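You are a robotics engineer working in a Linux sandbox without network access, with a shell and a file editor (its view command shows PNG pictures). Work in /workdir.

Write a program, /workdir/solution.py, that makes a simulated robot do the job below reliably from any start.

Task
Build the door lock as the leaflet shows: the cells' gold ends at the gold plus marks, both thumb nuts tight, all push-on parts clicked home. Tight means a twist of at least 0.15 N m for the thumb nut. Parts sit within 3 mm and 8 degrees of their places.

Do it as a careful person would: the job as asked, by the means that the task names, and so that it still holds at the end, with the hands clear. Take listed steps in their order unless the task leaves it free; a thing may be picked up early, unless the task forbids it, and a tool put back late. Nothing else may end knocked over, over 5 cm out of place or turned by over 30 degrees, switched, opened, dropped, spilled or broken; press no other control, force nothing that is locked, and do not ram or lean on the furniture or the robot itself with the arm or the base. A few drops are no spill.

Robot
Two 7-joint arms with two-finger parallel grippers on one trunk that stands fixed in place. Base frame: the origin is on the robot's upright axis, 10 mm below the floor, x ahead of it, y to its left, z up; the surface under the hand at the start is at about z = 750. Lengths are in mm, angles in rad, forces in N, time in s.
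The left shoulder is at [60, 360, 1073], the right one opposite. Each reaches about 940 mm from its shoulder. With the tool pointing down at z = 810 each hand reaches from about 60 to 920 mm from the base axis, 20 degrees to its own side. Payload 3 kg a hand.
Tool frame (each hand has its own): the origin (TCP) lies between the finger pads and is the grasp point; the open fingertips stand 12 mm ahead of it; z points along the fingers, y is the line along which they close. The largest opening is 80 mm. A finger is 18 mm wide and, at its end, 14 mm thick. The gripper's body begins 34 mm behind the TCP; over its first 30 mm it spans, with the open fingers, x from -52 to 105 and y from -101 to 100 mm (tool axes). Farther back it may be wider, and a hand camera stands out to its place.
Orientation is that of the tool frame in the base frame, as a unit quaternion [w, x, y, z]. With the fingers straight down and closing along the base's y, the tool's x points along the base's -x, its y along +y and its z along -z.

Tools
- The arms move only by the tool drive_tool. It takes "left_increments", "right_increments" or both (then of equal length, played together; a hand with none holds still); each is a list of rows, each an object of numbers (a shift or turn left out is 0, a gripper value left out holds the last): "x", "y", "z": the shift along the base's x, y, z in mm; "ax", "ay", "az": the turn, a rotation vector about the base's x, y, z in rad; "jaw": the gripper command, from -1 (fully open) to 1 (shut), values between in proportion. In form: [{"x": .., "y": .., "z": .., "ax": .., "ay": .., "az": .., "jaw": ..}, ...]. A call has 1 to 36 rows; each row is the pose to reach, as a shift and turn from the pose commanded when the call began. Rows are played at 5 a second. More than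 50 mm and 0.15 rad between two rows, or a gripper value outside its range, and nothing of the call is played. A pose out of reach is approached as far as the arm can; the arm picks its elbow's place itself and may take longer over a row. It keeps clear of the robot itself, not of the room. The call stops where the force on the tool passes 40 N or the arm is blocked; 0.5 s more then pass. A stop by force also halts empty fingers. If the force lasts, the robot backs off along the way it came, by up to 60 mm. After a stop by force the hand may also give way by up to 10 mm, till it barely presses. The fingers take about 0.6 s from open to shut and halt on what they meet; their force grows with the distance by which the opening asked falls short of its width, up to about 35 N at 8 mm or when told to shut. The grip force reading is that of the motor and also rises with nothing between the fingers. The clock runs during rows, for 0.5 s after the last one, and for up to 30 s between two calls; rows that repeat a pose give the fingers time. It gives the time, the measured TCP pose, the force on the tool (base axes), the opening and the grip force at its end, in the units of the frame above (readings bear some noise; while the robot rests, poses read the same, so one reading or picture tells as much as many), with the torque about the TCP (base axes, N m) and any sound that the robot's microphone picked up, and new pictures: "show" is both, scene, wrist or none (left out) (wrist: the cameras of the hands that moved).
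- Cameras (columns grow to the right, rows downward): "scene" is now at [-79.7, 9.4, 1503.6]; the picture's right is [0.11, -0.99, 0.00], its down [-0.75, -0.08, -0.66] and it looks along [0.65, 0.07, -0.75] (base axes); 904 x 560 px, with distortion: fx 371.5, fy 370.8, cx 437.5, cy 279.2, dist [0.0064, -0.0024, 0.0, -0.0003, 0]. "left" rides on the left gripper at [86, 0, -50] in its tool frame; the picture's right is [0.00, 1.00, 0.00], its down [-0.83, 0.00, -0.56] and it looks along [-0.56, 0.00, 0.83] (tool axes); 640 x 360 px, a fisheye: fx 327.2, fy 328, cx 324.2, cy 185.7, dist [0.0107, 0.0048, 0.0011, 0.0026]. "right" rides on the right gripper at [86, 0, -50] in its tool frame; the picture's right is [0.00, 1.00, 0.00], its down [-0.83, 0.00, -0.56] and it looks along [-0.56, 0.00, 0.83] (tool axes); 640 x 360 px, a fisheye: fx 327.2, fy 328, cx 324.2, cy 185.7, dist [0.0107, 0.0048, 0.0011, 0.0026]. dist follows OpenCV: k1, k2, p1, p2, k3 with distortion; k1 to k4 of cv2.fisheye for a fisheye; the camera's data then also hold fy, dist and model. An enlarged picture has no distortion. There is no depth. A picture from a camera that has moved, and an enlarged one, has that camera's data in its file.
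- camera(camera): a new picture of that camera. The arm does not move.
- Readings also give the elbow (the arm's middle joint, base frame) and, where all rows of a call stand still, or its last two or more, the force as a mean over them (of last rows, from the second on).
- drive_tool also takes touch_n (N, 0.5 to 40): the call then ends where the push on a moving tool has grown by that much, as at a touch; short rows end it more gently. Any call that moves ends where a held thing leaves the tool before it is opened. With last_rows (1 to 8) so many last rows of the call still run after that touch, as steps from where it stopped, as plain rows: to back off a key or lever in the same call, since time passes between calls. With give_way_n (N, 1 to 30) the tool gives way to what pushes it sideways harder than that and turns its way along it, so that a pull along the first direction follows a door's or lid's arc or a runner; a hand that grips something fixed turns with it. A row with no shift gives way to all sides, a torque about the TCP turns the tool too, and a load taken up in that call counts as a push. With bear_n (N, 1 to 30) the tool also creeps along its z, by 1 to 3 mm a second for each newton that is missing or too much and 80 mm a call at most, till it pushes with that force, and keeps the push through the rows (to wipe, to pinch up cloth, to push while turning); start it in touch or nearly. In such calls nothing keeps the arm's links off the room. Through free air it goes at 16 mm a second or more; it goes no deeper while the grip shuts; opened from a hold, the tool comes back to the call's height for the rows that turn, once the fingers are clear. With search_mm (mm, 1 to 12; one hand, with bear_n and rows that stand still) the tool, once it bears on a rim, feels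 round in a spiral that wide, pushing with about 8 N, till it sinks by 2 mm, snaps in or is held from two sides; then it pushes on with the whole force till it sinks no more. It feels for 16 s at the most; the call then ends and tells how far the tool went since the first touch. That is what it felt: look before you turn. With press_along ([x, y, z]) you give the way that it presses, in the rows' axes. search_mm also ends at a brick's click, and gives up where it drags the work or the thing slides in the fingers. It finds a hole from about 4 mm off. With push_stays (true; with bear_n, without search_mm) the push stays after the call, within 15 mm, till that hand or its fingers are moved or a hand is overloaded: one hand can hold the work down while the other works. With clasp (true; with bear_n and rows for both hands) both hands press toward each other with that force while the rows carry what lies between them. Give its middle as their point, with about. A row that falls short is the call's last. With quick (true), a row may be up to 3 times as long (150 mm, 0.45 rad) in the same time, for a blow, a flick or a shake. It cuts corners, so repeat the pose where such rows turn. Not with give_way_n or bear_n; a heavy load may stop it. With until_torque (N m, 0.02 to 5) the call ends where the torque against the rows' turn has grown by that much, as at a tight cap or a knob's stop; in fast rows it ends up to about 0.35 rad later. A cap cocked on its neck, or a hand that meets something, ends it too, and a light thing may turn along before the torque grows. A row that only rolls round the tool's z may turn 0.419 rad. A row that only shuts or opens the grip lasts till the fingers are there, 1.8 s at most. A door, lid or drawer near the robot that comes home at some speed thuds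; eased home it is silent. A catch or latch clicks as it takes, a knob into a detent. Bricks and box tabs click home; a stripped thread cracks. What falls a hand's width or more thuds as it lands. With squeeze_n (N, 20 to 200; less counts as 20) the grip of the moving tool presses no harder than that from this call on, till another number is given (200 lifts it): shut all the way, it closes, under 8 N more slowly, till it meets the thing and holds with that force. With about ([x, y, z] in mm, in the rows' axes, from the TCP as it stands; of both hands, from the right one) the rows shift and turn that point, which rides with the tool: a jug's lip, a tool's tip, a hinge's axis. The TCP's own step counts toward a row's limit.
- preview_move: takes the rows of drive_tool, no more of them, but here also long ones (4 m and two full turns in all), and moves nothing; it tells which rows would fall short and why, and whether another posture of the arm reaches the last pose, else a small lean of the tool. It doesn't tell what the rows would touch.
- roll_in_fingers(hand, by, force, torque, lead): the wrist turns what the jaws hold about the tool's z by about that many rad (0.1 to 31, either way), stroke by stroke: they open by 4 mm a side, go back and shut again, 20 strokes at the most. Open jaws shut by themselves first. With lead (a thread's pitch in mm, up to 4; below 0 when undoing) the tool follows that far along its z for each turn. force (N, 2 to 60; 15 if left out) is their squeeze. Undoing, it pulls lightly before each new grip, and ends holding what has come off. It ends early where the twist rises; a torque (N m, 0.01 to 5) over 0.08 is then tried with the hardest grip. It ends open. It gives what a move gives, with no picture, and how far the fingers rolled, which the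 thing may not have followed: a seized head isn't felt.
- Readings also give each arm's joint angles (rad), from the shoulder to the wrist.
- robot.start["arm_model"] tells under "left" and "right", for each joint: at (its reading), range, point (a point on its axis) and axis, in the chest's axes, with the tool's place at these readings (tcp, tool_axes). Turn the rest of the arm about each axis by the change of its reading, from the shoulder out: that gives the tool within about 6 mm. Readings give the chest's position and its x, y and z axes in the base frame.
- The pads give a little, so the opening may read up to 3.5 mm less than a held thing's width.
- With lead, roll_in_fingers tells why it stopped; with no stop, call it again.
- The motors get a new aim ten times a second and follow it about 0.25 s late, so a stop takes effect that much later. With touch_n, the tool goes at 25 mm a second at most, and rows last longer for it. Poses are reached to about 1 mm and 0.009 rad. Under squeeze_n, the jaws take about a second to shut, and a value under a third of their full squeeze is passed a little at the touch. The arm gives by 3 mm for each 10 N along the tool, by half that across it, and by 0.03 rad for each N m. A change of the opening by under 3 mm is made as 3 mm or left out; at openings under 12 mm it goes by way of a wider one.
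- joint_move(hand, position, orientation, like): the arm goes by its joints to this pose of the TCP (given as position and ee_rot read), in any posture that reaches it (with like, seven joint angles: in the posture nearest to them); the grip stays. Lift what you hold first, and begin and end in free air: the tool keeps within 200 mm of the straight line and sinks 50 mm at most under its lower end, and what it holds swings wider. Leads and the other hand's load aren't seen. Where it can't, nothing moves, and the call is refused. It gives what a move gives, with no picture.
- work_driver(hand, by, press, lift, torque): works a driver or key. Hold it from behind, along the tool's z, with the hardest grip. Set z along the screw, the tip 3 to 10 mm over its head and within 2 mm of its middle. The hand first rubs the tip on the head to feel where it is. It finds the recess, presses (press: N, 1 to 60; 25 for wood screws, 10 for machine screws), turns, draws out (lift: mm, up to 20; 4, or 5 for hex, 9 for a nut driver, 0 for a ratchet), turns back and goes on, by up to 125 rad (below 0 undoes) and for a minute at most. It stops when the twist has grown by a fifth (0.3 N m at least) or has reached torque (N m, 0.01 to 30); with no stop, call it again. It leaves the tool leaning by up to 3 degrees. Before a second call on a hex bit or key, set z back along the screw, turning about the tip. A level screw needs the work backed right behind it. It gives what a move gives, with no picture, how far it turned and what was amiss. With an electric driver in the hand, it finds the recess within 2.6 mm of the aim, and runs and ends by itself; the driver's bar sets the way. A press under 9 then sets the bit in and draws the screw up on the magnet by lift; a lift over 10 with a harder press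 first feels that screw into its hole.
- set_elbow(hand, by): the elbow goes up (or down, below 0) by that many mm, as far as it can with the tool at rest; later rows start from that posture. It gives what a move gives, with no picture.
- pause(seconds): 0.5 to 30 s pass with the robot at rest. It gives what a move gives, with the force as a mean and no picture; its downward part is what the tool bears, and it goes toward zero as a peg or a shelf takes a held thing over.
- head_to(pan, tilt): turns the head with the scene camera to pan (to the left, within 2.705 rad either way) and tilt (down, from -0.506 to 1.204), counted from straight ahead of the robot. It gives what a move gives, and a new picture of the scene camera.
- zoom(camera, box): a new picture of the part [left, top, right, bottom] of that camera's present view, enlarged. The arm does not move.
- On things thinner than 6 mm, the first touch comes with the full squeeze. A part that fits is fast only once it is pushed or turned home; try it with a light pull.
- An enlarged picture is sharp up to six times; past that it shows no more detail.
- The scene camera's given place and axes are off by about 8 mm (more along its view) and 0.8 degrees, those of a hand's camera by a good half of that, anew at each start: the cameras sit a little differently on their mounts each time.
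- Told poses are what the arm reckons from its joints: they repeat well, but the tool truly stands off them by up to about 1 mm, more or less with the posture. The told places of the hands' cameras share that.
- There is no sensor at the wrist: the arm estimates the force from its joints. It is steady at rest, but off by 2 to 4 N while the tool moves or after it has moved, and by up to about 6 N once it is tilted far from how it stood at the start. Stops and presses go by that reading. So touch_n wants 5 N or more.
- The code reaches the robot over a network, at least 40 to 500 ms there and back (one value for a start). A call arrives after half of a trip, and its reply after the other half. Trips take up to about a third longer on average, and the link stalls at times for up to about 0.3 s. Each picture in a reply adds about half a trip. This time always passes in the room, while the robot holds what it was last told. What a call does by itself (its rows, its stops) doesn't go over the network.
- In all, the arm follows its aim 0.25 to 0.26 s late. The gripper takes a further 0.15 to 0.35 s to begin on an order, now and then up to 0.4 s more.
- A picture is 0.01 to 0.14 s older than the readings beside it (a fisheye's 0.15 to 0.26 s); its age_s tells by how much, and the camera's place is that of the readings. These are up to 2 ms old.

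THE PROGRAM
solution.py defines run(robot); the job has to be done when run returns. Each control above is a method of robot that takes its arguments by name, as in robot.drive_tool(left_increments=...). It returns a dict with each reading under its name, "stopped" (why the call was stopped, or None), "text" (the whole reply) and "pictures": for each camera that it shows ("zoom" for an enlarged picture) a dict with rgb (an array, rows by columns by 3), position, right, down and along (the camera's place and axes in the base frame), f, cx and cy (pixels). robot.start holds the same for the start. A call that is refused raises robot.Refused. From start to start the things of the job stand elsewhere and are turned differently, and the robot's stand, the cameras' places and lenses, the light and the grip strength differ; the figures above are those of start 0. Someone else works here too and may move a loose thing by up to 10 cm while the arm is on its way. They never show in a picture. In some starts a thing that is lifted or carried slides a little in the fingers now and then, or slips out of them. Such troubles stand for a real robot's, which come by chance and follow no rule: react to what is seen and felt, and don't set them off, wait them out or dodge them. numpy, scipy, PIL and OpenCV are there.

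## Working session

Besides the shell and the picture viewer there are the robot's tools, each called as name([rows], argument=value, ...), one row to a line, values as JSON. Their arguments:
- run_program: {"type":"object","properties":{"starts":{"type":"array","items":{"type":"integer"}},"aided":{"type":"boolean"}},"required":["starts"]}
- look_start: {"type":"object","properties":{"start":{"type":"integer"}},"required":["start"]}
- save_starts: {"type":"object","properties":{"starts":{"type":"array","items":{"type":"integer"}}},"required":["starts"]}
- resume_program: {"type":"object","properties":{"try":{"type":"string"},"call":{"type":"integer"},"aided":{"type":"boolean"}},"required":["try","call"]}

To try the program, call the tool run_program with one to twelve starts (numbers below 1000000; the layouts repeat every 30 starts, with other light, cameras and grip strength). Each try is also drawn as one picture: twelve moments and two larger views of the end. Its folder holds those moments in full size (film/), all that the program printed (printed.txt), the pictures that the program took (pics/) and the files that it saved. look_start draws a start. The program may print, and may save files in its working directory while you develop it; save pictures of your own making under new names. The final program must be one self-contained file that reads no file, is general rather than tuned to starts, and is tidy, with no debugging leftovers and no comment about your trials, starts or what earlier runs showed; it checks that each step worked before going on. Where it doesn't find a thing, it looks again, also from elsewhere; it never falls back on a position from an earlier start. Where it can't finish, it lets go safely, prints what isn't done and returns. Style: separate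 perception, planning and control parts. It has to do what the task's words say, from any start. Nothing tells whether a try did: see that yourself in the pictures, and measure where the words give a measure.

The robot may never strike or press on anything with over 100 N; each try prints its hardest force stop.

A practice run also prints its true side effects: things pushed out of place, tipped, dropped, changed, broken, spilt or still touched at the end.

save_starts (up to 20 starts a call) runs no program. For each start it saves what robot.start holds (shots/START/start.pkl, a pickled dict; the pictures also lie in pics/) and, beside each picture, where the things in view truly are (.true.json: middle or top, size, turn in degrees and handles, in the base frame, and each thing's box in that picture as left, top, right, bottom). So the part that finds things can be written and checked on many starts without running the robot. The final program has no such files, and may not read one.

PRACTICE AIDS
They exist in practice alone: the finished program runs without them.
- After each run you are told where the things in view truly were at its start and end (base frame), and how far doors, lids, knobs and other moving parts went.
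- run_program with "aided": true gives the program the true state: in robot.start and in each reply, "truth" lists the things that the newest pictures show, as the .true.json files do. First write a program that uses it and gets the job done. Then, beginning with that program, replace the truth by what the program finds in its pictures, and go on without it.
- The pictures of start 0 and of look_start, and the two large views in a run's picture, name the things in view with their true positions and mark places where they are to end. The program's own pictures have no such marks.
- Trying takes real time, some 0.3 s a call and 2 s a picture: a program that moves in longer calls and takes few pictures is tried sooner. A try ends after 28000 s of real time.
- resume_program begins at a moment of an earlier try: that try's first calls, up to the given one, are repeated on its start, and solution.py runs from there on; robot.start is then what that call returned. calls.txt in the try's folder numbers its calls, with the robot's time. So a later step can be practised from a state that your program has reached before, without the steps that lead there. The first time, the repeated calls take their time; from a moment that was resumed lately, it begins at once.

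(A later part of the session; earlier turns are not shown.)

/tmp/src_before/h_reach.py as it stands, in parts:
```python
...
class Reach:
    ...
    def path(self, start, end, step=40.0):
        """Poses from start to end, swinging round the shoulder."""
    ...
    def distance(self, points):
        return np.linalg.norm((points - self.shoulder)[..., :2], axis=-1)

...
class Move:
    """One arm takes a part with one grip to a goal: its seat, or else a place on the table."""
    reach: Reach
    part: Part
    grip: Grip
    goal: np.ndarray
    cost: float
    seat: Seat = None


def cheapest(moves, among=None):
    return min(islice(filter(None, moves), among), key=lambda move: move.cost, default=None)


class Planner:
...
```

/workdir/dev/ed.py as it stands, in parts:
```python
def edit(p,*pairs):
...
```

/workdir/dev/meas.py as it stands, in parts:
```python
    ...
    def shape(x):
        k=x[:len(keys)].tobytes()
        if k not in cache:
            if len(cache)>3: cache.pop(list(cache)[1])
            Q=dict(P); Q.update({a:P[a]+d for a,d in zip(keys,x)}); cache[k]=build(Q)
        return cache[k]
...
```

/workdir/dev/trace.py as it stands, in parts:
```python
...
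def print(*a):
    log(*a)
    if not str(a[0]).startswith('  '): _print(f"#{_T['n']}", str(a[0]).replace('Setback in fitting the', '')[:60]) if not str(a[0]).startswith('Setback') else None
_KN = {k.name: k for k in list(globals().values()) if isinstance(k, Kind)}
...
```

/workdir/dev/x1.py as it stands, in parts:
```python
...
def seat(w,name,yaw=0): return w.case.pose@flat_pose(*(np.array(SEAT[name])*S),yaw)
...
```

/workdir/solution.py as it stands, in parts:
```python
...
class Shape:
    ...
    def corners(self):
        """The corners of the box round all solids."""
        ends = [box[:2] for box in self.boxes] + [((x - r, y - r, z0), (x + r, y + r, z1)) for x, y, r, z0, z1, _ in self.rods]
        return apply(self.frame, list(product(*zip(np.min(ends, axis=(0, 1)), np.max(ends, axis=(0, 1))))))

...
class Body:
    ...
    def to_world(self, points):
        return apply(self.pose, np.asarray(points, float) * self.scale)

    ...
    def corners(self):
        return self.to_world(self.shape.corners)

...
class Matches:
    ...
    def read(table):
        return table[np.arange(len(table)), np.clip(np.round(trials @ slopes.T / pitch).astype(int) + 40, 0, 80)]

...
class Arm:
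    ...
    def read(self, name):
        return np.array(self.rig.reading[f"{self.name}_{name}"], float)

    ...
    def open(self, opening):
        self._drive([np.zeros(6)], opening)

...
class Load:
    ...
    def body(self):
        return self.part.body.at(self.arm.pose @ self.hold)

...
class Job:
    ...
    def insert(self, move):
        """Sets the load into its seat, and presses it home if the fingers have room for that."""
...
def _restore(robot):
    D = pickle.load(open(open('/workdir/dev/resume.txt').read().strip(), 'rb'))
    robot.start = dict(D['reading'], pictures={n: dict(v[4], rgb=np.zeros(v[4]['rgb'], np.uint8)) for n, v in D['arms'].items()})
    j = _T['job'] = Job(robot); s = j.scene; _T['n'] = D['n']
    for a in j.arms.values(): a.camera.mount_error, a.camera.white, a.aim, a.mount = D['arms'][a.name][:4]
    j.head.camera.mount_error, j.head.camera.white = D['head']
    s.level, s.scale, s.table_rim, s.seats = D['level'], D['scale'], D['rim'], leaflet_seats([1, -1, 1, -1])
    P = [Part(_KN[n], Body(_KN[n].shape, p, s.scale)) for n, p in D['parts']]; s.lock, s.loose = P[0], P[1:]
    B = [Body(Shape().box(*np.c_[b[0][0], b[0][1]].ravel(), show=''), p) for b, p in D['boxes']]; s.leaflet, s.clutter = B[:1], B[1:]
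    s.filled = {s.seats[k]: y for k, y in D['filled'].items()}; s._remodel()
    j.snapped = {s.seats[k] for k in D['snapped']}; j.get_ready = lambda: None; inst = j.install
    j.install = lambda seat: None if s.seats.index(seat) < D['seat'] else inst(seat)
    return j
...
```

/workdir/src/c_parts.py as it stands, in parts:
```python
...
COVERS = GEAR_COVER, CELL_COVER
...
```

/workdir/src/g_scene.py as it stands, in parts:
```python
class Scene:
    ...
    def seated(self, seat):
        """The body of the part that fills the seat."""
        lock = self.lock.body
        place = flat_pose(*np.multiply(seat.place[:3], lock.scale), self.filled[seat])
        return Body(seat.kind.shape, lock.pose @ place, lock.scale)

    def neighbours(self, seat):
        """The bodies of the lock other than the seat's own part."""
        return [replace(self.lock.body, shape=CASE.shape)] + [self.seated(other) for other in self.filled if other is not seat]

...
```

```bash
cd /workdir && cat > /tmp/e3.py <<'E'
import sys; sys.path.insert(0,'/workdir/dev')
from ed import edit
edit('src/g_scene.py', '    def neighbours(', '''    def top_of(self, seat):
        return self.seated(seat).to_world(Z * seat.kind.shape.corners[:, 2].max())

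    def lies_open(self, seat):
        return self.lock.body.distance([self.top_of(seat) + Z * 2]) > 0

    def neighbours(''')
edit('src/h_reach.py', '''    seat: Seat = None
''', '''    seat: Seat = None

    @property
    def hides_lock(self):
        """Whether the part, once in the hand, leaves too little of its seat in sight."""
        return self.seat is not None and self.part.kind in COVERS
''')
E
python /tmp/e3.py && dev/mk.sh trace && python -m pyflakes solution.py 2>/dev/null | head; python -c "import ast;ast.parse(open('solution.py').read())"; cat src/a_head.py; rm -rf dev/src_038; cp -r src dev/src_038
```

```text
"""Builds the door lock of the leaflet with two arms.

Geometry    poses as 4x4 matrices
Models      the parts as solids, and their seats in the case
Perception  finds the parts in pictures by their colours and by fitting the models' edges
Planning    kinematics, clearances, and the choice of hands, grips and places
Control     guarded arm and finger moves
Job         the leaflet's steps, each checked before the next

Lengths are in mm, angles in rad, forces in N.
"""
from dataclasses import dataclass, field, replace
from functools import cached_property, lru_cache, partial
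from itertools import groupby, islice, product

import cv2
import numpy as np
from scipy.ndimage import gaussian_filter1d
from scipy.spatial.transform import Rotation

# =====================================================================================
# Geometry
# =====================================================================================

X, Y, Z = np.eye(3)
HALF_TURN, FULL_TURN = np.pi, 2 * np.pi
DOWN = np.diag([-1.0, 1.0, -1.0])


def turn(vector):
    return Rotation.from_rotvec(vector).as_matrix()


def turn_vector(matrix):
    return Rotation.from_matrix(matrix[:3, :3]).as_rotvec()


def pose(position=(0, 0, 0), rotation=None):
    matrix = np.eye(4)
    matrix[:3, 3] = position
    if rotation is not None:
        matrix[:3, :3] = rotation
    return matrix


def flat_pose(x, y, z, yaw=0.0):
    return pose((x, y, z), turn(Z * yaw))


def inverse(matrix):
    return pose(-matrix[:3, :3].T @ matrix[:3, 3], matrix[:3, :3].T)


def apply(matrix, points):
    return np.asarray(points, float) @ matrix[:3, :3].T + matrix[:3, 3]


def shifted(matrix, vector):
    return pose(matrix[:3, 3] + vector, matrix[:3, :3])


def nudged(matrix, change):
    """The pose shifted by change[:3] and turned by change[3:6], both in its own axes."""
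    return matrix @ pose(change[:3], turn(change[3:6]))


def offset(start, end):
    """The change for which nudged(start, change) is end."""
    step = inverse(start) @ end
    return np.r_[step[:3, 3], turn_vector(step)]


def yaw_of(matrix):
    return np.arctan2(matrix[1, 0] - matrix[0, 1], matrix[0, 0] + matrix[1, 1])


def tilt_of(matrix):
    return np.arccos(np.clip(matrix[2, 2], -1, 1))


def direction(yaw):
    return np.array([np.cos(yaw), np.sin(yaw), 0.0])


def ring(radius, z, count=6):
    return [radius * direction(FULL_TURN * k / count) + Z * z for k in range(count)]


def grid(xs, ys, z):
    return list(product(xs, ys, [z]))


def stations(first, last, most):
    """Evenly spaced values from first to last, no farther apart than most."""
    return np.linspace(first, last, int(abs(last - first) / most) + 2)


def tool_pose(position, heading, lean=(0, 0, 0)):
    """The tool pointing down, its camera looking toward heading, then leant by a level rotation vector."""
    return pose(position, turn(lean) @ turn(Z * heading) @ DOWN)


def heading_of(tool):
    return yaw_of(tool[:3, :3] @ DOWN)


def lean_of(tool):
    return turn_vector(tool[:3, :3] @ DOWN @ turn(-Z * heading_of(tool)))


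def wrap(angle, period=FULL_TURN):
    return (angle + period / 2) % period - period / 2


def unit(vectors):
    return vectors / (np.linalg.norm(vectors, axis=-1, keepdims=True) + 1e-12)


def norm(vector):
    return float(np.linalg.norm(vector))
```

run_program(starts=[156,150,153,154,155,159,169,170,171,172,173,174])

```text
start 156: the program ran to its end; ended at 1262 s after 741 calls; force stops 0; side effects: none; picture: runs/039_start156/film.png
truly, at the start (base frame, mm): door lock case middle [781.0, 172.0, 756.0], turned 163.0 degrees; steel deadbolt middle [800.0, 519.0, 746.0], turned 40.0 degrees; black spindle gear middle [590.0, -46.0, 755.0], turned -96.0 degrees; white drive gear middle [506.0, 133.0, 745.0], turned -170.0 degrees; yellow worm gear middle [608.0, 432.0, 745.0], turned 147.0 degrees; green circuit board middle [664.0, 617.0, 742.0], turned -116.0 degrees; gear cover middle [792.0, 379.0, 749.0], turned -58.0 degrees; penlight cell middle [753.0, -54.0, 746.0], turned -81.0 degrees; penlight cell middle [758.0, -86.0, 746.0], turned -81.0 degrees; penlight cell middle [763.0, -119.0, 746.0], turned -81.0 degrees; penlight cell middle [768.0, -152.0, 746.0], turned -81.0 degrees; small motor middle [629.0, 363.0, 743.0], turned 1.0 degrees; red heat sensor middle [500.0, 242.0, 742.0], turned -97.0 degrees; thumb nut middle [799.0, 13.0, 742.0], turned 120.0 degrees; thumb nut middle [685.0, -53.0, 742.0], turned 158.0 degrees; bronze knob middle [568.0, 122.0, 744.0], turned -112.0 degrees
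truly, at the end (base frame, mm): door lock case middle [461.0, -60.0, 756.0], turned 103.0 degrees; steel deadbolt middle [444.0, -152.0, 751.0], turned 104.0 degrees; black spindle gear middle [477.0, -119.0, 760.0], turned -116.0 degrees; white drive gear middle [468.0, -82.0, 751.0], turned -140.0 degrees; yellow worm gear middle [482.0, -59.0, 751.0], turned 114.0 degrees; green circuit board middle [427.0, -82.0, 751.0], turned 103.0 degrees; gear cover middle [471.0, -104.0, 764.0], turned 103.0 degrees; penlight cell middle [475.0, -18.0, 748.0], turned 103.0 degrees; penlight cell middle [466.0, 19.0, 748.0], turned 104.0 degrees; penlight cell middle [471.0, 0.0, 748.0], turned -77.0 degrees; penlight cell middle [462.0, 37.0, 748.0], turned -77.0 degrees; small motor middle [507.0, -71.0, 749.0], turned 103.0 degrees; red heat sensor middle [519.0, -116.0, 750.0], turned -61.0 degrees; thumb nut middle [527.0, -142.0, 773.0], turned -62.0 degrees; thumb nut middle [451.0, -56.0, 773.0], turned 7.0 degrees; bronze knob middle [477.0, -119.0, 777.0], turned -144.0 degrees
#741 The door lock is built.

start 150: the program ran to its end; ended at 1186 s after 701 calls; force stops 0; side effects: none; picture: runs/039_start150/film.png
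truly, at the start (base frame, mm): door lock case middle [573.0, 105.0, 768.0], turned -66.0 degrees; steel deadbolt middle [707.0, 404.0, 759.0], turned 76.0 degrees; black spindle gear middle [807.0, 176.0, 767.0], turned 141.0 degrees; white drive gear middle [685.0, 266.0, 758.0], turned -77.0 degrees; yellow worm gear middle [790.0, 269.0, 758.0], turned -149.0 degrees; green circuit board middle [526.0, 430.0, 755.0], turned 6.0 degrees; gear cover middle [788.0, 0.0, 761.0], turned -114.0 degrees; penlight cell middle [678.0, -182.0, 760.0], turned -92.0 degrees; penlight cell middle [677.0, -214.0, 760.0], turned -92.0 degrees; penlight cell middle [676.0, -246.0, 760.0], turned -92.0 degrees; penlight cell middle [675.0, -278.0, 760.0], turned -92.0 degrees; small motor middle [514.0, 277.0, 757.0], turned -116.0 degrees; red heat sensor middle [747.0, 346.0, 755.0], turned -23.0 degrees; thumb nut middle [524.0, -30.0, 755.0], turned 90.0 degrees; thumb nut middle [404.0, -231.0, 755.0], turned -156.0 degrees; bronze knob middle [541.0, -398.0, 757.0], turned -139.0 degrees
truly, at the end (base frame, mm): door lock case middle [563.0, 111.0, 768.0], turned -67.0 degrees; steel deadbolt middle [565.0, 194.0, 763.0], turned -67.0 degrees; black spindle gear middle [540.0, 160.0, 772.0], turned 130.0 degrees; white drive gear middle [553.0, 129.0, 763.0], turned -100.0 degrees; yellow worm gear middle [543.0, 107.0, 763.0], turned -167.0 degrees; green circuit board middle [590.0, 134.0, 764.0], turned -67.0 degrees; gear cover middle [548.0, 148.0, 775.0], turned -67.0 degrees; penlight cell middle [557.0, 73.0, 761.0], turned -67.0 degrees; penlight cell middle [564.0, 57.0, 761.0], turned 113.0 degrees; penlight cell middle [570.0, 41.0, 761.0], turned -67.0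 degrees; penlight cell middle [577.0, 25.0, 761.0], turned 112.0 degrees; small motor middle [520.0, 114.0, 762.0], turned -68.0 degrees; red heat sensor middle [503.0, 151.0, 763.0], turned -53.0 degrees; thumb nut middle [493.0, 173.0, 783.0], turned -91.0 degrees; thumb nut middle [572.0, 109.0, 783.0], turned 53.0 degrees; bronze knob middle [540.0, 160.0, 787.0], turned -86.0 degrees
#701 The door lock is built.

start 153: the program ran to its end; ended at 1139 s after 728 calls; force stops 1, the hardest at 40 N; side effects: none; picture: runs/039_start153/film.png
truly, at the start (base frame, mm): door lock case middle [639.0, 54.0, 761.0], turned -170.0 degrees; steel deadbolt middle [807.0, 178.0, 751.0], turned 115.0 degrees; black spindle gear middle [720.0, 517.0, 760.0], turned -140.0 degrees; white drive gear middle [882.0, 178.0, 750.0], turned -112.0 degrees; yellow worm gear middle [710.0, 215.0, 750.0], turned -9.0 degrees; green circuit board middle [622.0, 312.0, 747.0], turned -61.0 degrees; gear cover middle [489.0, 404.0, 753.0], turned 4.0 degrees; penlight cell middle [703.0, -108.0, 752.0], turned -68.0 degrees; penlight cell middle [715.0, -140.0, 752.0], turned -68.0 degrees; penlight cell middle [728.0, -171.0, 752.0], turned -68.0 degrees; penlight cell middle [740.0, -203.0, 752.0], turned -68.0 degrees; small motor middle [816.0, 286.0, 749.0], turned -145.0 degrees; red heat sensor middle [667.0, 384.0, 747.0], turned -92.0 degrees; thumb nut middle [589.0, -128.0, 747.0], turned -178.0 degrees; thumb nut middle [517.0, -169.0, 747.0], turned 39.0 degrees; bronze knob middle [910.0, -144.0, 749.0], turned 166.0 degrees
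truly, at the end (base frame, mm): door lock case middle [560.0, 59.0, 761.0], turned -170.0 degrees; steel deadbolt middle [647.0, 38.0, 756.0], turned -170.0 degrees; black spindle gear middle [618.0, 72.0, 765.0], turned 173.0 degrees; white drive gear middle [581.0, 65.0, 755.0], turned -22.0 degrees; yellow worm gear middle [559.0, 80.0, 755.0], turned -69.0 degrees; green circuit board middle [578.0, 25.0, 756.0], turned -170.0 degrees; gear cover middle [603.0, 67.0, 769.0], turned -170.0 degrees; penlight cell middle [520.0, 76.0, 753.0], turned -170.0 degrees; penlight cell middle [466.0, 66.0, 753.0], turned 10.0 degrees; penlight cell middle [484.0, 69.0, 753.0], turned -170.0 degrees; penlight cell middle [502.0, 72.0, 753.0], turned 10.0 degrees; small motor middle [572.0, 104.0, 754.0], turned -170.0 degrees; red heat sensor middle [616.0, 113.0, 755.0], turned -49.0 degrees; thumb nut middle [642.0, 119.0, 777.0], turned -172.0 degrees; thumb nut middle [555.0, 50.0, 777.0], turned 29.0 degrees; bronze knob middle [618.0, 72.0, 781.0], turned -168.0 degrees
#728 The door lock is built.

start 154: the program ran to its end; ended at 1701 s after 785 calls; force stops 0; side effects: none; picture: runs/039_start154/film.png
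truly, at the start (base frame, mm): door lock case middle [603.0, -144.0, 751.0], turned -11.0 degrees; steel deadbolt middle [539.0, -268.0, 740.0], turned -45.0 degrees; black spindle gear middle [874.0, 303.0, 749.0], turned 172.0 degrees; white drive gear middle [518.0, 8.0, 740.0], turned -88.0 degrees; yellow worm gear middle [513.0, 177.0, 740.0], turned -71.0 degrees; green circuit board middle [735.0, -21.0, 737.0], turned 179.0 degrees; gear cover middle [809.0, 75.0, 743.0], turned 87.0 degrees; penlight cell middle [636.0, -273.0, 742.0], turned -90.0 degrees; penlight cell middle [636.0, -304.0, 742.0], turned -90.0 degrees; penlight cell middle [635.0, -335.0, 742.0], turned -90.0 degrees; penlight cell middle [635.0, -366.0, 742.0], turned -90.0 degrees; small motor middle [578.0, 67.0, 738.0], turned -47.0 degrees; red heat sensor middle [540.0, 123.0, 736.0], turned -36.0 degrees; thumb nut middle [460.0, -237.0, 736.0], turned -106.0 degrees; thumb nut middle [393.0, -307.0, 736.0], turned -39.0 degrees; bronze knob middle [573.0, -546.0, 739.0], turned 59.0 degrees
truly, at the end (base frame, mm): door lock case middle [522.0, -124.0, 751.0], turned -12.0 degrees; steel deadbolt middle [448.0, -71.0, 746.0], turned -11.0 degrees; black spindle gear middle [463.0, -114.0, 755.0], turned 128.0 degrees; white drive gear middle [499.0, -122.0, 745.0], turned 5.0 degrees; yellow worm gear middle [514.0, -144.0, 745.0], turned -136.0 degrees; green circuit board middle [517.0, -85.0, 746.0], turned -12.0 degrees; gear cover middle [480.0, -115.0, 759.0], turned -12.0 degrees; penlight cell middle [572.0, -157.0, 743.0], turned 168.0 degrees; penlight cell middle [608.0, -165.0, 743.0], turned 168.0 degrees; penlight cell middle [591.0, -161.0, 743.0], turned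 -12.0 degrees; penlight cell middle [554.0, -153.0, 743.0], turned -11.0 degrees; small motor middle [493.0, -161.0, 744.0], turned -11.0 degrees; red heat sensor middle [448.0, -153.0, 745.0], turned -61.0 degrees; thumb nut middle [530.0, -117.0, 768.0], turned -112.0 degrees; thumb nut middle [422.0, -149.0, 768.0], turned -43.0 degrees; bronze knob middle [463.0, -114.0, 771.0], turned 105.0 degrees
#785 The door lock is built.

start 155: the program ran to its end; ended at 4640 s after 1478 calls; force stops 0; side effects: none; picture: runs/039_start155/film.png
truly, at the start (base frame, mm): door lock case middle [755.0, -9.0, 770.0], turned -1.0 degrees; steel deadbolt middle [661.0, 185.0, 760.0], turned 134.0 degrees; black spindle gear middle [464.0, 480.0, 769.0], turned 148.0 degrees; white drive gear middle [633.0, 269.0, 759.0], turned 44.0 degrees; yellow worm gear middle [807.0, 169.0, 759.0], turned -114.0 degrees; green circuit board middle [460.0, 106.0, 756.0], turned -85.0 degrees; gear cover middle [816.0, 408.0, 763.0], turned 55.0 degrees; penlight cell middle [720.0, -154.0, 761.0], turned -91.0 degrees; penlight cell middle [719.0, -188.0, 761.0], turned -91.0 degrees; penlight cell middle [719.0, -223.0, 761.0], turned -91.0 degrees; penlight cell middle [718.0, -258.0, 761.0], turned -91.0 degrees; small motor middle [819.0, 109.0, 758.0], turned 149.0 degrees; red heat sensor middle [497.0, 407.0, 756.0], turned -109.0 degrees; thumb nut middle [493.0, -45.0, 756.0], turned -2.0 degrees; thumb nut middle [482.0, -103.0, 756.0], turned 16.0 degrees; bronze knob middle [548.0, -458.0, 758.0], turned 167.0 degrees
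truly, at the end (base frame, mm): door lock case middle [622.0, 18.0, 770.0], turned -29.0 degrees; steel deadbolt middle [567.0, 91.0, 765.0], turned -28.0 degrees; black spindle gear middle [568.0, 45.0, 774.0], turned 89.0 degrees; white drive gear middle [602.0, 27.0, 765.0], turned 21.0 degrees; yellow worm gear middle [608.0, 1.0, 765.0], turned -85.0 degrees; green circuit board middle [629.0, 56.0, 765.0], turned -29.0 degrees; gear cover middle [583.0, 38.0, 778.0], turned -29.0 degrees; penlight cell middle [720.0, -154.0, 761.0], turned -91.0 degrees; penlight cell middle [719.0, -188.0, 761.0], turned -91.0 degrees; penlight cell middle [719.0, -223.0, 761.0], turned -91.0 degrees; penlight cell middle [718.0, -258.0, 761.0], turned -91.0 degrees; small motor middle [584.0, -9.0, 763.0], turned -28.0 degrees; red heat sensor middle [543.0, 11.0, 764.0], turned -44.0 degrees; thumb nut middle [519.0, 23.0, 787.0], turned -172.0 degrees; thumb nut middle [632.0, 22.0, 787.0], turned -139.0 degrees; bronze knob middle [548.0, -458.0, 758.0], turned 167.0 degrees
#1478 Not done: button, knob, relay, buzzer, cell, cell, cell, cel

start 159: the program ran to its end; ended at 1383 s after 744 calls; force stops 0; side effects: none; picture: runs/039_start159/film.png
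truly, at the start (base frame, mm): door lock case middle [443.0, -40.0, 764.0], turned -141.0 degrees; steel deadbolt middle [899.0, 309.0, 754.0], turned 136.0 degrees; black spindle gear middle [602.0, 135.0, 762.0], turned 2.0 degrees; white drive gear middle [793.0, 47.0, 753.0], turned 118.0 degrees; yellow worm gear middle [780.0, -43.0, 753.0], turned -3.0 degrees; green circuit board middle [595.0, 411.0, 750.0], turned 62.0 degrees; gear cover middle [711.0, 289.0, 756.0], turned 174.0 degrees; penlight cell middle [713.0, -164.0, 755.0], turned -101.0 degrees; penlight cell middle [707.0, -197.0, 755.0], turned -101.0 degrees; penlight cell middle [700.0, -230.0, 755.0], turned -101.0 degrees; penlight cell middle [694.0, -263.0, 755.0], turned -101.0 degrees; small motor middle [511.0, 120.0, 752.0], turned -105.0 degrees; red heat sensor middle [528.0, 223.0, 750.0], turned -37.0 degrees; thumb nut middle [560.0, -171.0, 750.0], turned 174.0 degrees; thumb nut middle [592.0, -268.0, 750.0], turned -48.0 degrees; bronze knob middle [823.0, -170.0, 752.0], turned 145.0 degrees
truly, at the end (base frame, mm): door lock case middle [444.0, -43.0, 764.0], turned -142.0 degrees; steel deadbolt middle [529.0, -22.0, 759.0], turned -142.0 degrees; black spindle gear middle [488.0, -5.0, 767.0], turned -23.0 degrees; white drive gear middle [460.0, -28.0, 758.0], turned -12.0 degrees; yellow worm gear middle [434.0, -24.0, 758.0], turned 27.0 degrees; green circuit board middle [476.0, -64.0, 759.0], turned -142.0 degrees; gear cover middle [477.0, -17.0, 771.0], turned -142.0 degrees; penlight cell middle [373.0, -69.0, 756.0], turned -141.0 degrees; penlight cell middle [402.0, -47.0, 756.0], turned -142.0 degrees; penlight cell middle [359.0, -80.0, 756.0],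 turned 38.0 degrees; penlight cell middle [387.0, -58.0, 756.0], turned 38.0 degrees; small motor middle [434.0, 2.0, 757.0], turned -142.0 degrees; red heat sensor middle [468.0, 30.0, 758.0], turned -58.0 degrees; thumb nut middle [444.0, -53.0, 780.0], turned -58.0 degrees; thumb nut middle [488.0, 47.0, 780.0], turned 98.0 degrees; bronze knob middle [488.0, -5.0, 783.0], turned 168.0 degrees
#744 The door lock is built.

start 169: the program ran to its end; ended at 1437 s after 742 calls; force stops 0; side effects: none; picture: runs/039_start169/film.png
truly, at the start (base frame, mm): door lock case middle [721.0, -30.0, 767.0], turned -33.0 degrees; steel deadbolt middle [449.0, -13.0, 757.0], turned -148.0 degrees; black spindle gear middle [775.0, 151.0, 765.0], turned 47.0 degrees; white drive gear middle [449.0, 106.0, 757.0], turned -143.0 degrees; yellow worm gear middle [873.0, 269.0, 757.0], turned 28.0 degrees; green circuit board middle [733.0, 313.0, 754.0], turned -175.0 degrees; gear cover middle [646.0, 154.0, 760.0], turned -82.0 degrees; penlight cell middle [641.0, -205.0, 758.0], turned -79.0 degrees; penlight cell middle [648.0, -237.0, 758.0], turned -79.0 degrees; penlight cell middle [654.0, -270.0, 758.0], turned -79.0 degrees; penlight cell middle [660.0, -302.0, 758.0], turned -79.0 degrees; small motor middle [573.0, 374.0, 755.0], turned -21.0 degrees; red heat sensor middle [603.0, 274.0, 753.0], turned 150.0 degrees; thumb nut middle [437.0, -195.0, 753.0], turned -171.0 degrees; thumb nut middle [521.0, -263.0, 753.0], turned -88.0 degrees; bronze knob middle [613.0, -550.0, 755.0], turned 52.0 degrees
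truly, at the end (base frame, mm): door lock case middle [619.0, -1.0, 767.0], turned -6.0 degrees; steel deadbolt middle [544.0, 42.0, 762.0], turned -6.0 degrees; black spindle gear middle [562.0, 4.0, 770.0], turned 22.0 degrees; white drive gear middle [597.0, 0.0, 762.0], turned -55.0 degrees; yellow worm gear middle [613.0, -20.0, 762.0], turned -62.0 degrees; green circuit board middle [611.0, 36.0, 762.0], turned -6.0 degrees; gear cover middle [577.0, 4.0, 774.0], turned -6.0 degrees; penlight cell middle [652.0, -25.0, 759.0], turned -6.0 degrees; penlight cell middle [669.0, -27.0, 759.0], turned 174.0 degrees; penlight cell middle [704.0, -31.0, 759.0], turned 174.0 degrees; penlight cell middle [687.0, -29.0, 759.0], turned -6.0 degrees; small motor middle [595.0, -38.0, 760.0], turned -6.0 degrees; red heat sensor middle [552.0, -35.0, 761.0], turned -71.0 degrees; thumb nut middle [625.0, 6.0, 783.0], turned 107.0 degrees; thumb nut middle [527.0, -33.0, 783.0], turned -159.0 degrees; bronze knob middle [562.0, 4.0, 786.0], turned 106.0 degrees
#742 The door lock is built.

start 170: the program ran to its end; ended at 1843 s after 934 calls; force stops 0; side effects: none; picture: runs/039_start170/film.png
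truly, at the start (base frame, mm): door lock case middle [629.0, -8.0, 756.0], turned -170.0 degrees; steel deadbolt middle [610.0, 441.0, 746.0], turned 11.0 degrees; black spindle gear middle [772.0, 405.0, 755.0], turned 145.0 degrees; white drive gear middle [642.0, 373.0, 745.0], turned 80.0 degrees; yellow worm gear middle [669.0, 166.0, 745.0], turned -68.0 degrees; green circuit board middle [742.0, 295.0, 742.0], turned 118.0 degrees; gear cover middle [882.0, 195.0, 749.0], turned 12.0 degrees; penlight cell middle [731.0, -144.0, 746.0], turned -87.0 degrees; penlight cell middle [733.0, -177.0, 746.0], turned -87.0 degrees; penlight cell middle [735.0, -210.0, 746.0], turned -87.0 degrees; penlight cell middle [737.0, -243.0, 746.0], turned -87.0 degrees; small motor middle [644.0, 259.0, 744.0], turned 51.0 degrees; red heat sensor middle [479.0, 239.0, 742.0], turned -101.0 degrees; thumb nut middle [659.0, -202.0, 742.0], turned 124.0 degrees; thumb nut middle [531.0, -286.0, 742.0], turned 55.0 degrees; bronze knob middle [814.0, -391.0, 744.0], turned 36.0 degrees
truly, at the end (base frame, mm): door lock case middle [631.0, -14.0, 756.0], turned -169.0 degrees; steel deadbolt middle [719.0, -35.0, 751.0], turned -169.0 degrees; black spindle gear middle [690.0, -1.0, 760.0], turned 105.0 degrees; white drive gear middle [652.0, -8.0, 751.0], turned 92.0 degrees; yellow worm gear middle [630.0, 7.0, 751.0], turned -113.0 degrees; green circuit board middle [650.0, -49.0, 751.0], turned -169.0 degrees; gear cover middle [674.0, -5.0, 764.0], turned -169.0 degrees; penlight cell middle [590.0, 2.0, 748.0], turned -169.0 degrees; penlight cell middle [553.0, -6.0, 751.0], turned -171.0 degrees; penlight cell middle [535.0, -10.0, 748.0], turned -169.0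 degrees; penlight cell middle [571.0, -1.0, 748.0], turned 11.0 degrees; small motor middle [644.0, 31.0, 749.0], turned -169.0 degrees; red heat sensor middle [689.0, 41.0, 750.0], turned -49.0 degrees; thumb nut middle [715.0, 47.0, 773.0], turned -30.0 degrees; thumb nut middle [626.0, -24.0, 773.0], turned -102.0 degrees; bronze knob middle [690.0, -1.0, 777.0], turned 62.0 degrees
#934 The door lock is built.

start 171: the program ran to its end; ended at 1548 s after 757 calls; force stops 1, the hardest at 40 N; side effects: none; picture: runs/039_start171/film.png
truly, at the start (base frame, mm): door lock case middle [810.0, 22.0, 763.0], turned -118.0 degrees; steel deadbolt middle [644.0, 169.0, 753.0], turned -80.0 degrees; black spindle gear middle [512.0, 310.0, 762.0], turned -178.0 degrees; white drive gear middle [824.0, 292.0, 753.0], turned -103.0 degrees; yellow worm gear middle [524.0, 63.0, 753.0], turned 72.0 degrees; green circuit board middle [584.0, 466.0, 750.0], turned 67.0 degrees; gear cover middle [713.0, 424.0, 756.0], turned -9.0 degrees; penlight cell middle [684.0, -144.0, 754.0], turned -78.0 degrees; penlight cell middle [692.0, -179.0, 754.0], turned -78.0 degrees; penlight cell middle [699.0, -213.0, 754.0], turned -78.0 degrees; penlight cell middle [706.0, -248.0, 754.0], turned -78.0 degrees; small motor middle [753.0, 192.0, 751.0], turned -74.0 degrees; red heat sensor middle [527.0, 359.0, 749.0], turned -150.0 degrees; thumb nut middle [514.0, -12.0, 749.0], turned 154.0 degrees; thumb nut middle [577.0, -217.0, 749.0], turned -78.0 degrees; bronze knob middle [611.0, -318.0, 752.0], turned 166.0 degrees
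truly, at the end (base frame, mm): door lock case middle [439.0, 142.0, 763.0], turned -118.0 degrees; steel deadbolt middle [505.0, 194.0, 758.0], turned -117.0 degrees; black spindle gear middle [463.0, 192.0, 766.0], turned 170.0 degrees; white drive gear middle [447.0, 160.0, 758.0], turned -118.0 degrees; yellow worm gear middle [423.0, 154.0, 758.0], turned 97.0 degrees; green circuit board middle [475.0, 136.0, 758.0], turned -118.0 degrees; gear cover middle [458.0, 178.0, 770.0], turned -118.0 degrees; penlight cell middle [404.0, 121.0, 755.0], turned -117.0 degrees; penlight cell middle [397.0, 106.0, 755.0], turned 62.0 degrees; penlight cell middle [388.0, 91.0, 755.0], turned -117.0 degrees; penlight cell middle [380.0, 75.0, 755.0], turned 62.0 degrees; small motor middle [413.0, 177.0, 756.0], turned -118.0 degrees; red heat sensor middle [432.0, 215.0, 757.0], turned 108.0 degrees; thumb nut middle [442.0, 238.0, 778.0], turned -37.0 degrees; thumb nut middle [443.0, 133.0, 778.0], turned 107.0 degrees; bronze knob middle [463.0, 192.0, 782.0], turned -145.0 degrees
#757 The door lock is built.

start 172: the program ran to its end; ended at 1451 s after 797 calls; force stops 0; side effects: none; picture: runs/039_start172/film.png
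truly, at the start (base frame, mm): door lock case middle [643.0, 177.0, 760.0], turned -83.0 degrees; steel deadbolt middle [573.0, 565.0, 750.0], turned 162.0 degrees; black spindle gear middle [562.0, 685.0, 759.0], turned -133.0 degrees; white drive gear middle [516.0, 265.0, 750.0], turned -21.0 degrees; yellow worm gear middle [467.0, 269.0, 750.0], turned -155.0 degrees; green circuit board middle [645.0, 576.0, 747.0], turned 82.0 degrees; gear cover middle [621.0, 408.0, 753.0], turned 165.0 degrees; penlight cell middle [600.0, -11.0, 752.0], turned -95.0 degrees; penlight cell middle [598.0, -44.0, 752.0], turned -95.0 degrees; penlight cell middle [595.0, -77.0, 752.0], turned -95.0 degrees; penlight cell middle [592.0, -110.0, 752.0], turned -95.0 degrees; small motor middle [535.0, 147.0, 748.0], turned 12.0 degrees; red heat sensor middle [399.0, 145.0, 747.0], turned -135.0 degrees; thumb nut middle [687.0, -5.0, 747.0], turned -74.0 degrees; thumb nut middle [461.0, 7.0, 747.0], turned 105.0 degrees; bronze knob middle [801.0, -200.0, 749.0], turned -70.0 degrees
truly, at the end (base frame, mm): door lock case middle [383.0, -62.0, 760.0], turned -84.0 degrees; steel deadbolt middle [408.0, 17.0, 755.0], turned -85.0 degrees; black spindle gear middle [375.0, -7.0, 763.0], turned 136.0 degrees; white drive gear middle [378.0, -42.0, 755.0], turned -68.0 degrees; yellow worm gear middle [363.0, -61.0, 755.0], turned 175.0 degrees; green circuit board middle [415.0, -46.0, 756.0], turned -84.0 degrees; gear cover middle [378.0, -21.0, 767.0], turned -84.0 degrees; penlight cell middle [370.0, -132.0, 752.0], turned -84.0 degrees; penlight cell middle [372.0, -148.0, 752.0], turned 96.0 degrees; penlight cell middle [366.0, -98.0, 752.0], turned -84.0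 degrees; penlight cell middle [368.0, -115.0, 752.0], turned 96.0 degrees; small motor middle [342.0, -47.0, 753.0], turned -84.0 degrees; red heat sensor middle [336.0, -6.0, 754.0], turned 67.0 degrees; thumb nut middle [333.0, 19.0, 775.0], turned -157.0 degrees; thumb nut middle [391.0, -66.0, 775.0], turned -11.0 degrees; bronze knob middle [375.0, -7.0, 778.0], turned -50.0 degrees
#797 The door lock is built.

start 173: the program ran to its end; ended at 6229 s after 1754 calls; force stops 4, the hardest at 40 N; side effects: none; picture: runs/039_start173/film.png
truly, at the start (base frame, mm): door lock case middle [640.0, 170.0, 758.0], turned -86.0 degrees; steel deadbolt middle [851.0, 491.0, 748.0], turned -153.0 degrees; black spindle gear middle [403.0, 146.0, 757.0], turned -123.0 degrees; white drive gear middle [525.0, 25.0, 748.0], turned -149.0 degrees; yellow worm gear middle [584.0, 547.0, 748.0], turned -22.0 degrees; green circuit board middle [707.0, 534.0, 744.0], turned 144.0 degrees; gear cover middle [672.0, 406.0, 751.0], turned -67.0 degrees; penlight cell middle [674.0, -65.0, 749.0], turned -97.0 degrees; penlight cell middle [670.0, -98.0, 749.0], turned -97.0 degrees; penlight cell middle [666.0, -132.0, 749.0], turned -97.0 degrees; penlight cell middle [662.0, -166.0, 749.0], turned -97.0 degrees; small motor middle [388.0, 252.0, 746.0], turned 136.0 degrees; red heat sensor middle [805.0, 120.0, 744.0], turned 104.0 degrees; thumb nut middle [456.0, 56.0, 744.0], turned 3.0 degrees; thumb nut middle [418.0, -129.0, 744.0], turned -132.0 degrees; bronze knob middle [805.0, -265.0, 746.0], turned -115.0 degrees
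truly, at the end (base frame, mm): door lock case middle [599.0, 102.0, 758.0], turned -56.0 degrees; steel deadbolt middle [585.0, 192.0, 753.0], turned -57.0 degrees; black spindle gear middle [564.0, 151.0, 762.0], turned -119.0 degrees; white drive gear middle [586.0, 119.0, 753.0], turned -106.0 degrees; yellow worm gear middle [580.0, 93.0, 753.0], turned -67.0 degrees; green circuit board middle [624.0, 134.0, 754.0], turned -56.0 degrees; gear cover middle [575.0, 138.0, 766.0], turned -57.0 degrees; penlight cell middle [674.0, -65.0, 749.0], turned -97.0 degrees; penlight cell middle [670.0, -98.0, 749.0], turned -97.0 degrees; penlight cell middle [666.0, -132.0, 749.0], turned -97.0 degrees; penlight cell middle [662.0, -166.0, 749.0], turned -97.0 degrees; small motor middle [553.0, 96.0, 751.0], turned -56.0 degrees; red heat sensor middle [527.0, 133.0, 752.0], turned 92.0 degrees; thumb nut middle [610.0, 102.0, 775.0], turned 21.0 degrees; thumb nut middle [511.0, 155.0, 775.0], turned -100.0 degrees; bronze knob middle [564.0, 151.0, 779.0], turned -87.0 degrees
#1754 Not done: relay, buzzer, cell, cell, cell, cell, battery cov

start 174: the program ran to its end; ended at 1401 s after 844 calls; force stops 0; side effects: none; picture: runs/039_start174/film.png
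truly, at the start (base frame, mm): door lock case middle [664.0, 59.0, 752.0], turned -85.0 degrees; steel deadbolt middle [586.0, 385.0, 742.0], turned 163.0 degrees; black spindle gear middle [401.0, 391.0, 751.0], turned -78.0 degrees; white drive gear middle [785.0, 172.0, 741.0], turned -150.0 degrees; yellow worm gear middle [663.0, 223.0, 741.0], turned 179.0 degrees; green circuit board middle [778.0, 109.0, 738.0], turned 153.0 degrees; gear cover middle [894.0, 418.0, 745.0], turned -134.0 degrees; penlight cell middle [768.0, -84.0, 743.0], turned -84.0 degrees; penlight cell middle [772.0, -119.0, 743.0], turned -84.0 degrees; penlight cell middle [775.0, -154.0, 743.0], turned -84.0 degrees; penlight cell middle [779.0, -189.0, 743.0], turned -84.0 degrees; small motor middle [646.0, 289.0, 740.0], turned -49.0 degrees; red heat sensor middle [467.0, 142.0, 738.0], turned -106.0 degrees; thumb nut middle [532.0, 87.0, 738.0], turned 25.0 degrees; thumb nut middle [642.0, -176.0, 738.0], turned -141.0 degrees; bronze knob middle [819.0, 16.0, 740.0], turned -178.0 degrees
truly, at the end (base frame, mm): door lock case middle [620.0, -4.0, 752.0], turned -115.0 degrees; steel deadbolt middle [688.0, 54.0, 747.0], turned -115.0 degrees; black spindle gear middle [643.0, 50.0, 756.0], turned -121.0 degrees; white drive gear middle [628.0, 16.0, 746.0], turned -164.0 degrees; yellow worm gear middle [603.0, 8.0, 746.0], turned 144.0 degrees; green circuit board middle [658.0, -8.0, 747.0], turned -116.0 degrees; gear cover middle [638.0, 35.0, 760.0], turned -115.0 degrees; penlight cell middle [585.0, -27.0, 744.0], turned -115.0 degrees; penlight cell middle [577.0, -43.0, 744.0], turned 65.0 degrees; penlight cell middle [561.0, -76.0, 744.0], turned 65.0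 degrees; penlight cell middle [569.0, -60.0, 744.0], turned -115.0 degrees; small motor middle [592.0, 32.0, 745.0], turned -115.0 degrees; red heat sensor middle [610.0, 73.0, 746.0], turned -85.0 degrees; thumb nut middle [620.0, 97.0, 768.0], turned -26.0 degrees; thumb nut middle [625.0, -13.0, 768.0], turned -173.0 degrees; bronze knob middle [643.0, 50.0, 772.0], turned 171.0 degrees
#844 The door lock is built.
```

```bash
cd /workdir; for s in 156 150 153 154 159 169 170 171 172 174; do echo "--- $s"; grep -E "Setback|DROP|hunt|twist False|passed its limit| feel |pop|touched" runs/039_start$s/trace.txt | sed -E 's/ +/ /g; s/Setback in fitting the//; s/\[.the (left|right) tool went.*//' | cut -c1-135; done
```

```text
--- 156
#106 225s  white gear: the white gear is not where it was
#124 258s hunt white gear [520. 67.] 25s at [518. 67. 10.] tilt 0.00 sup 0.70 col 0.95
--- 150
--- 153
#647 1006s ! drive_tool stopped in row 1 (right hand): the force on the tool passed its limit at 40 N (the readings are from after the 
--- 154
#45 109s  circuit board: the circuit board is not where it was
#63 146s hunt circuit board [673. -14.] 41s at [675. -14. 6.] tilt 0.01 sup 0.71 col 0.95
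#287 607s feel 0 None [-0.8 1.1 4.7] [ 1.6 -2. -0.5] 
#470 925s feel 0 None [ 0.1 -1.6 1.7] [ 2.7 3.3 -1. ] 
#506 986s hunt relay [ 610. -108.] 21s at [ 599. -107. 28.] tilt 0.03 sup 0.38 col 0.00
#513 1024s hunt relay [ 587. -168.] 21s at [ 617. -180. 10.] tilt 0.12 sup 0.28 col 0.00
#520 1062s hunt relay [528. -97.] 19s at [ 476. -154. 45.] tilt 1.25 sup 0.27 col 0.50
#527 1098s hunt relay [ 516. -153.] 21s at [ 472. -141. 40.] tilt 1.45 sup 0.14 col 0.47
#537 1145s hunt relay [457. -82.] 21s at [465. -87. 38.] tilt 0.03 sup 0.24 col 0.00
#544 1183s hunt relay [ 446. -138.] 21s at [ 475. -157. 37.] tilt 1.40 sup 0.09 col 0.59
#553 1227s hunt relay [ 634. -320.] 21s at [ 622. -290. 9.] tilt 0.07 sup 0.44 col 0.00
#560 1265s hunt relay [ 600. -494.] 21s at [ 598. -495. 12.] tilt 0.66 sup 0.44 col 0.00
#560 1265s  relay: no relay is in sight
#579 1330s hunt relay [ 373. -468.] 21s at [ 373. -468. 7.] tilt 0.02 sup 0.76 col 1.00
--- 159
#181 396s feel 0 None [-0.3 0.5 1.6] [-10.1 -9.4 6.8] 
#233 472s DROP gear cover [634.1, 175.8, 799.8]
#233 476s  gear cover: the left arm was stopped: stopped in row 14 (left hand): the held thing left the tool; the commanded pose is now
#252 517s hunt gear cover [668. 179.] 43s at [667. 180. 13.] tilt 0.00 sup 0.69 col 0.66
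#551 1053s feel 0 None [0.6 0.1 2. ] [0. 1.1 1.2] 
--- 169
#50 130s  circuit board: the circuit board is not where it was
#66 167s hunt circuit board [689. 382.] 44s at [688. 382. 5.] tilt 0.00 sup 0.67 col 0.85
--- 170
#197 383s DROP gear cover [807.4, 166.1, 796.1]
#197 386s  gear cover: the left arm was stopped: stopped in row 9 (left hand): the held thing left the tool; the commanded pose is now 
#216 429s hunt gear cover [824. 196.] 46s at [823. 196. 13.] tilt 0.00 sup 0.72 col 0.92
#523 1012s feel 0 None [-0.3 -2.5 1.2] [-1.6 -0.8 1.2] 
#541 1035s DROP relay [593.9, -134.8, 786.4]
#541 1038s  relay: the right arm was stopped: stopped in row 13 (right hand): the held thing left the tool; the commanded pose is now t
#559 1076s hunt relay [ 610. -160.] 14s at [ 610. -161. 8.] tilt 0.01 sup 0.75 col 1.00
#689 1300s DROP cell [671.8, -119.3, 811.2]
#689 1304s  cell: the right arm was stopped: stopped in row 11 (right hand): the held thing left the tool; the commanded pose is now th
#709 1346s hunt cell [ 688. -134.] 14s at [ 734. -176. 10.] tilt 0.01 sup 0.74 col 0.99
#769 1460s  cell: the cell did not go home
#797 1520s  cell: the cell did not go home
#815 1567s hunt cell [535. -7.] 14s at [536. -6. 15.] tilt 0.10 sup 0.66 col 0.87
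#825 1597s DROP cell [540.3, -7.1, 811.1]
#825 1599s  cell: the right arm was stopped: stopped in row 3 (right hand): the held thing left the tool; the commanded pose is now the
#844 1648s hunt cell [536. 53.] 13s at [532. 49. 15.] tilt 0.39 sup 0.70 col 1.00
#921 1823s feel 0 None [ 0.3 -1. 2.3] [ 0.7 -0.4 0.9] 
--- 171
#105 253s  white gear: the white gear is not where it was
#123 296s hunt white gear [762. 253.] 15s at [762. 253. 9.] tilt 0.00 sup 0.72 col 0.98
#635 1269s ! drive_tool stopped in row 1 (right hand): the force on the tool passed its limit at 40 N (the readings are from after the 
#713 1412s DROP battery cover [696.8, 0.4, 799.6]
#713 1418s  battery cover: the right arm was stopped: stopped in row 21 (right hand): the held thing left the tool; the commanded pose 
#732 1470s hunt battery cover [711. -11.] 26s at [712. -11. 12.] tilt 0.01 sup 0.76 col 0.85
--- 172
#68 159s  deadbolt: the deadbolt is not where it was
#84 191s hunt deadbolt [529. 595.] 39s at [529. 596. 9.] tilt 0.01 sup 0.77 col 0.97
#316 629s twist False None 3.997 2 [ 1.07 0.37 -0.1 2.48 0.13 0.29 1.02]
#456 866s  button: the button slid in the fingers
#481 919s hunt button [495. 44.] 7s at [496. 44. 6.] tilt 0.46 sup 0.79 col 1.00
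--- 174
#122 222s DROP black gear [527.8, 291.4, 769.6]
#122 226s  black gear: the left arm was stopped: stopped in row 15 (left hand): the held thing left the tool; the commanded pose is now
#140 258s hunt black gear [502. 317.] 29s at [502. 318. 17.] tilt 0.00 sup 0.65 col 1.00
#165 325s DROP sensor [496.4, 181.5, 772.3]
#165 328s  sensor: the left arm was stopped: stopped in row 15 (left hand): the held thing left the tool; the commanded pose is now the
#183 363s hunt sensor [477. 143.] 7s at [476. 143. 5.] tilt 1.63 sup 0.84 col 1.00
#198 408s hunt sensor [476. 144.] 7s at [476. 143. 4.] tilt 1.55 sup 0.85 col 0.98
#557 960s feel 0 None [-1.2 -1.9 1.8] [-0.7 2.4 2.3] 
```

```bash
cd /workdir && awk '/== 10 /{f=1} f' runs/039_start155/trace.txt | grep -v "settle\|follow_lock" | sed -E 's/ +/ /g' | cut -c1-150 | head -60
```

```text
#455 851s == 10 button real 1259
#455 851s move button right [ 938. -284. 751.] -> [ 740. -400. 751.] lean 0.7 cost 7.7 weak 0.0 w 22 tilt 0.0 0.0
#460 868s spot button [-6. 14.4 -0. ] -4 sup 0.1 col 0.0
#460 868s Setback in fitting the button: the button is not where it was
#471 878s survey 9 of 9 lock 1.46 []
#471 878s == 10 button real 1295
#480 913s hunt button [ 938. -284.] 12s at [ 996. -307. 19.] tilt 0.20 sup 0.28 col 0.53
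#487 942s hunt button [ 717. -247.] 11s at [ 720. -223. 10.] tilt 1.58 sup 0.33 col 0.95
#494 969s hunt button [ 698. -313.] 7s at [ 702. -257. 9.] tilt 1.75 sup 0.26 col 0.94
#501 991s hunt button [ 718. -176.] 12s at [ 703. -153. 10.] tilt 1.65 sup 0.30 col 0.89
#508 1019s hunt button [674. -43.] 13s at [693. 7. 26.] tilt 0.08 sup 0.37 col 0.00
#517 1056s hunt button [701. 9.] 13s at [677. 29. 7.] tilt 0.61 sup 0.43 col 0.00
#527 1094s hunt button [610. -8.] 10s at [579. 2. 30.] tilt 1.28 sup 0.31 col 0.00
#537 1130s hunt button [637. 43.] 11s at [632. 22. 38.] tilt 0.06 sup 0.76 col 0.00
#544 1159s hunt button [545. 26.] 12s at [510. 43. 11.] tilt 1.88 sup 0.28 col 0.00
#551 1188s hunt button [573. 78.] 13s at [612. 69. 21.] tilt 1.43 sup 0.15 col 0.00
#551 1188s Setback in fitting the button: no button is in sight
#563 1211s survey 9 of 9 lock 1.48 []
#563 1211s == 10 button real 1706
#572 1246s hunt button [ 938. -284.] 13s at [ 996. -311. 18.] tilt 0.06 sup 0.30 col 0.51
#579 1276s hunt button [ 717. -221.] 12s at [ 712. -256. 21.] tilt 1.71 sup 0.28 col 0.88
#586 1304s hunt button [ 698. -313.] 7s at [ 719. -258. 9.] tilt 1.60 sup 0.27 col 0.97
#593 1326s hunt button [ 716. -179.] 12s at [ 711. -188. 10.] tilt 1.30 sup 0.30 col 0.90
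#600 1355s hunt button [ 719. -143.] 13s at [ 703. -153. 10.] tilt 1.47 sup 0.32 col 0.97
#607 1383s hunt button [673. -43.] 13s at [693. 7. 25.] tilt 0.02 sup 0.39 col 0.00
#616 1419s hunt button [701. 9.] 12s at [677. 28. 8.] tilt 0.59 sup 0.45 col 0.00
#625 1454s hunt button [609. -8.] 10s at [566. 9. 30.] tilt 1.46 sup 0.27 col 0.00
#635 1490s hunt button [637. 43.] 11s at [632. 23. 39.] tilt 0.03 sup 0.72 col 0.00
#642 1518s hunt button [545. 26.] 11s at [592. 72. 47.] tilt 0.89 sup 0.25 col 0.00
#649 1545s hunt button [573. 78.] 12s at [613. 68. 21.] tilt 1.40 sup 0.25 col 0.00
#649 1545s Setback in fitting the button: no button is in sight
#660 1570s survey 9 of 9 lock 1.49 []
#660 1570s == 10 button real 2122
#669 1604s hunt button [ 938. -284.] 12s at [ 998. -311. 17.] tilt 0.04 sup 0.29 col 0.52
#676 1632s hunt button [ 717. -233.] 12s at [ 702. -257. 12.] tilt 2.14 sup 0.29 col 0.96
#683 1660s hunt button [ 698. -313.] 7s at [ 717. -259. 11.] tilt 1.57 sup 0.25 col 0.86
#690 1683s hunt button [ 718. -173.] 12s at [ 707. -223. 10.] tilt 1.53 sup 0.26 col 0.95
#697 1711s hunt button [ 718. -139.] 12s at [ 712. -153. 11.] tilt 1.25 sup 0.30 col 0.91
#704 1738s hunt button [673. -43.] 13s at [698. -3. 45.] tilt 0.82 sup 0.40 col 0.00
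#713 1775s hunt button [701. 9.] 12s at [678. 28. 7.] tilt 0.52 sup 0.43 col 0.00
#722 1810s hunt button [609. -8.] 11s at [566. 9. 35.] tilt 1.63 sup 0.28 col 0.00
#732 1847s hunt button [637. 43.] 11s at [628. 23. 36.] tilt 0.38 sup 0.20 col 0.00
#739 1875s hunt button [545. 26.] 11s at [515. 24. 37.] tilt 0.38 sup 0.21 col 0.00
#746 1903s hunt button [573. 78.] 11s at [609. 68. 23.] tilt 2.05 sup 0.29 col 0.00
#746 1903s Setback in fitting the button: no button is in sight
#757 1927s survey 9 of 9 lock 1.48 []
#757 1927s == 10 button real 2474
#766 1961s hunt button [ 938. -284.] 13s at [ 998. -304. 18.] tilt 0.04 sup 0.33 col 0.55
#773 1989s hunt button [ 718. -214.] 11s at [ 701. -256. 8.] tilt 0.65 sup 0.31 col 0.95
#780 2017s hunt button [ 698. -312.] 12s at [ 702. -257. 10.] tilt 1.72 sup 0.28 col 0.93
#787 2044s hunt button [ 719. -142.] 12s at [ 703. -154. 10.] tilt 1.30 sup 0.28 col 0.94
#794 2071s hunt button [673. -43.] 12s at [682. -54. 23.] tilt 1.24 sup 0.39 col 0.00
#803 2107s hunt button [701. 9.] 12s at [697. 30. 32.] tilt 0.06 sup 0.42 col 0.00
#812 2142s hunt button [609. -8.] 10s at [578. 6. 31.] tilt 1.86 sup 0.37 col 0.00
#822 2178s hunt button [637. 43.] 11s at [632. 23. 37.] tilt 0.02 sup 0.72 col 0.00
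#829 2206s hunt button [545. 26.] 10s at [509. 43. 16.] tilt 1.84 sup 0.31 col 0.00
#836 2232s hunt button [573. 78.] 12s at [614. 68. 20.] tilt 1.44 sup 0.16 col 0.00
#846 2278s hunt button [272. 517.] 12s at [316. 554. 44.] tilt 0.47 sup 0.33 col 0.00
#846 2278s Setback in fitting the button: no button is in sight
#859 2307s survey 9 of 9 lock 1.49 []
```

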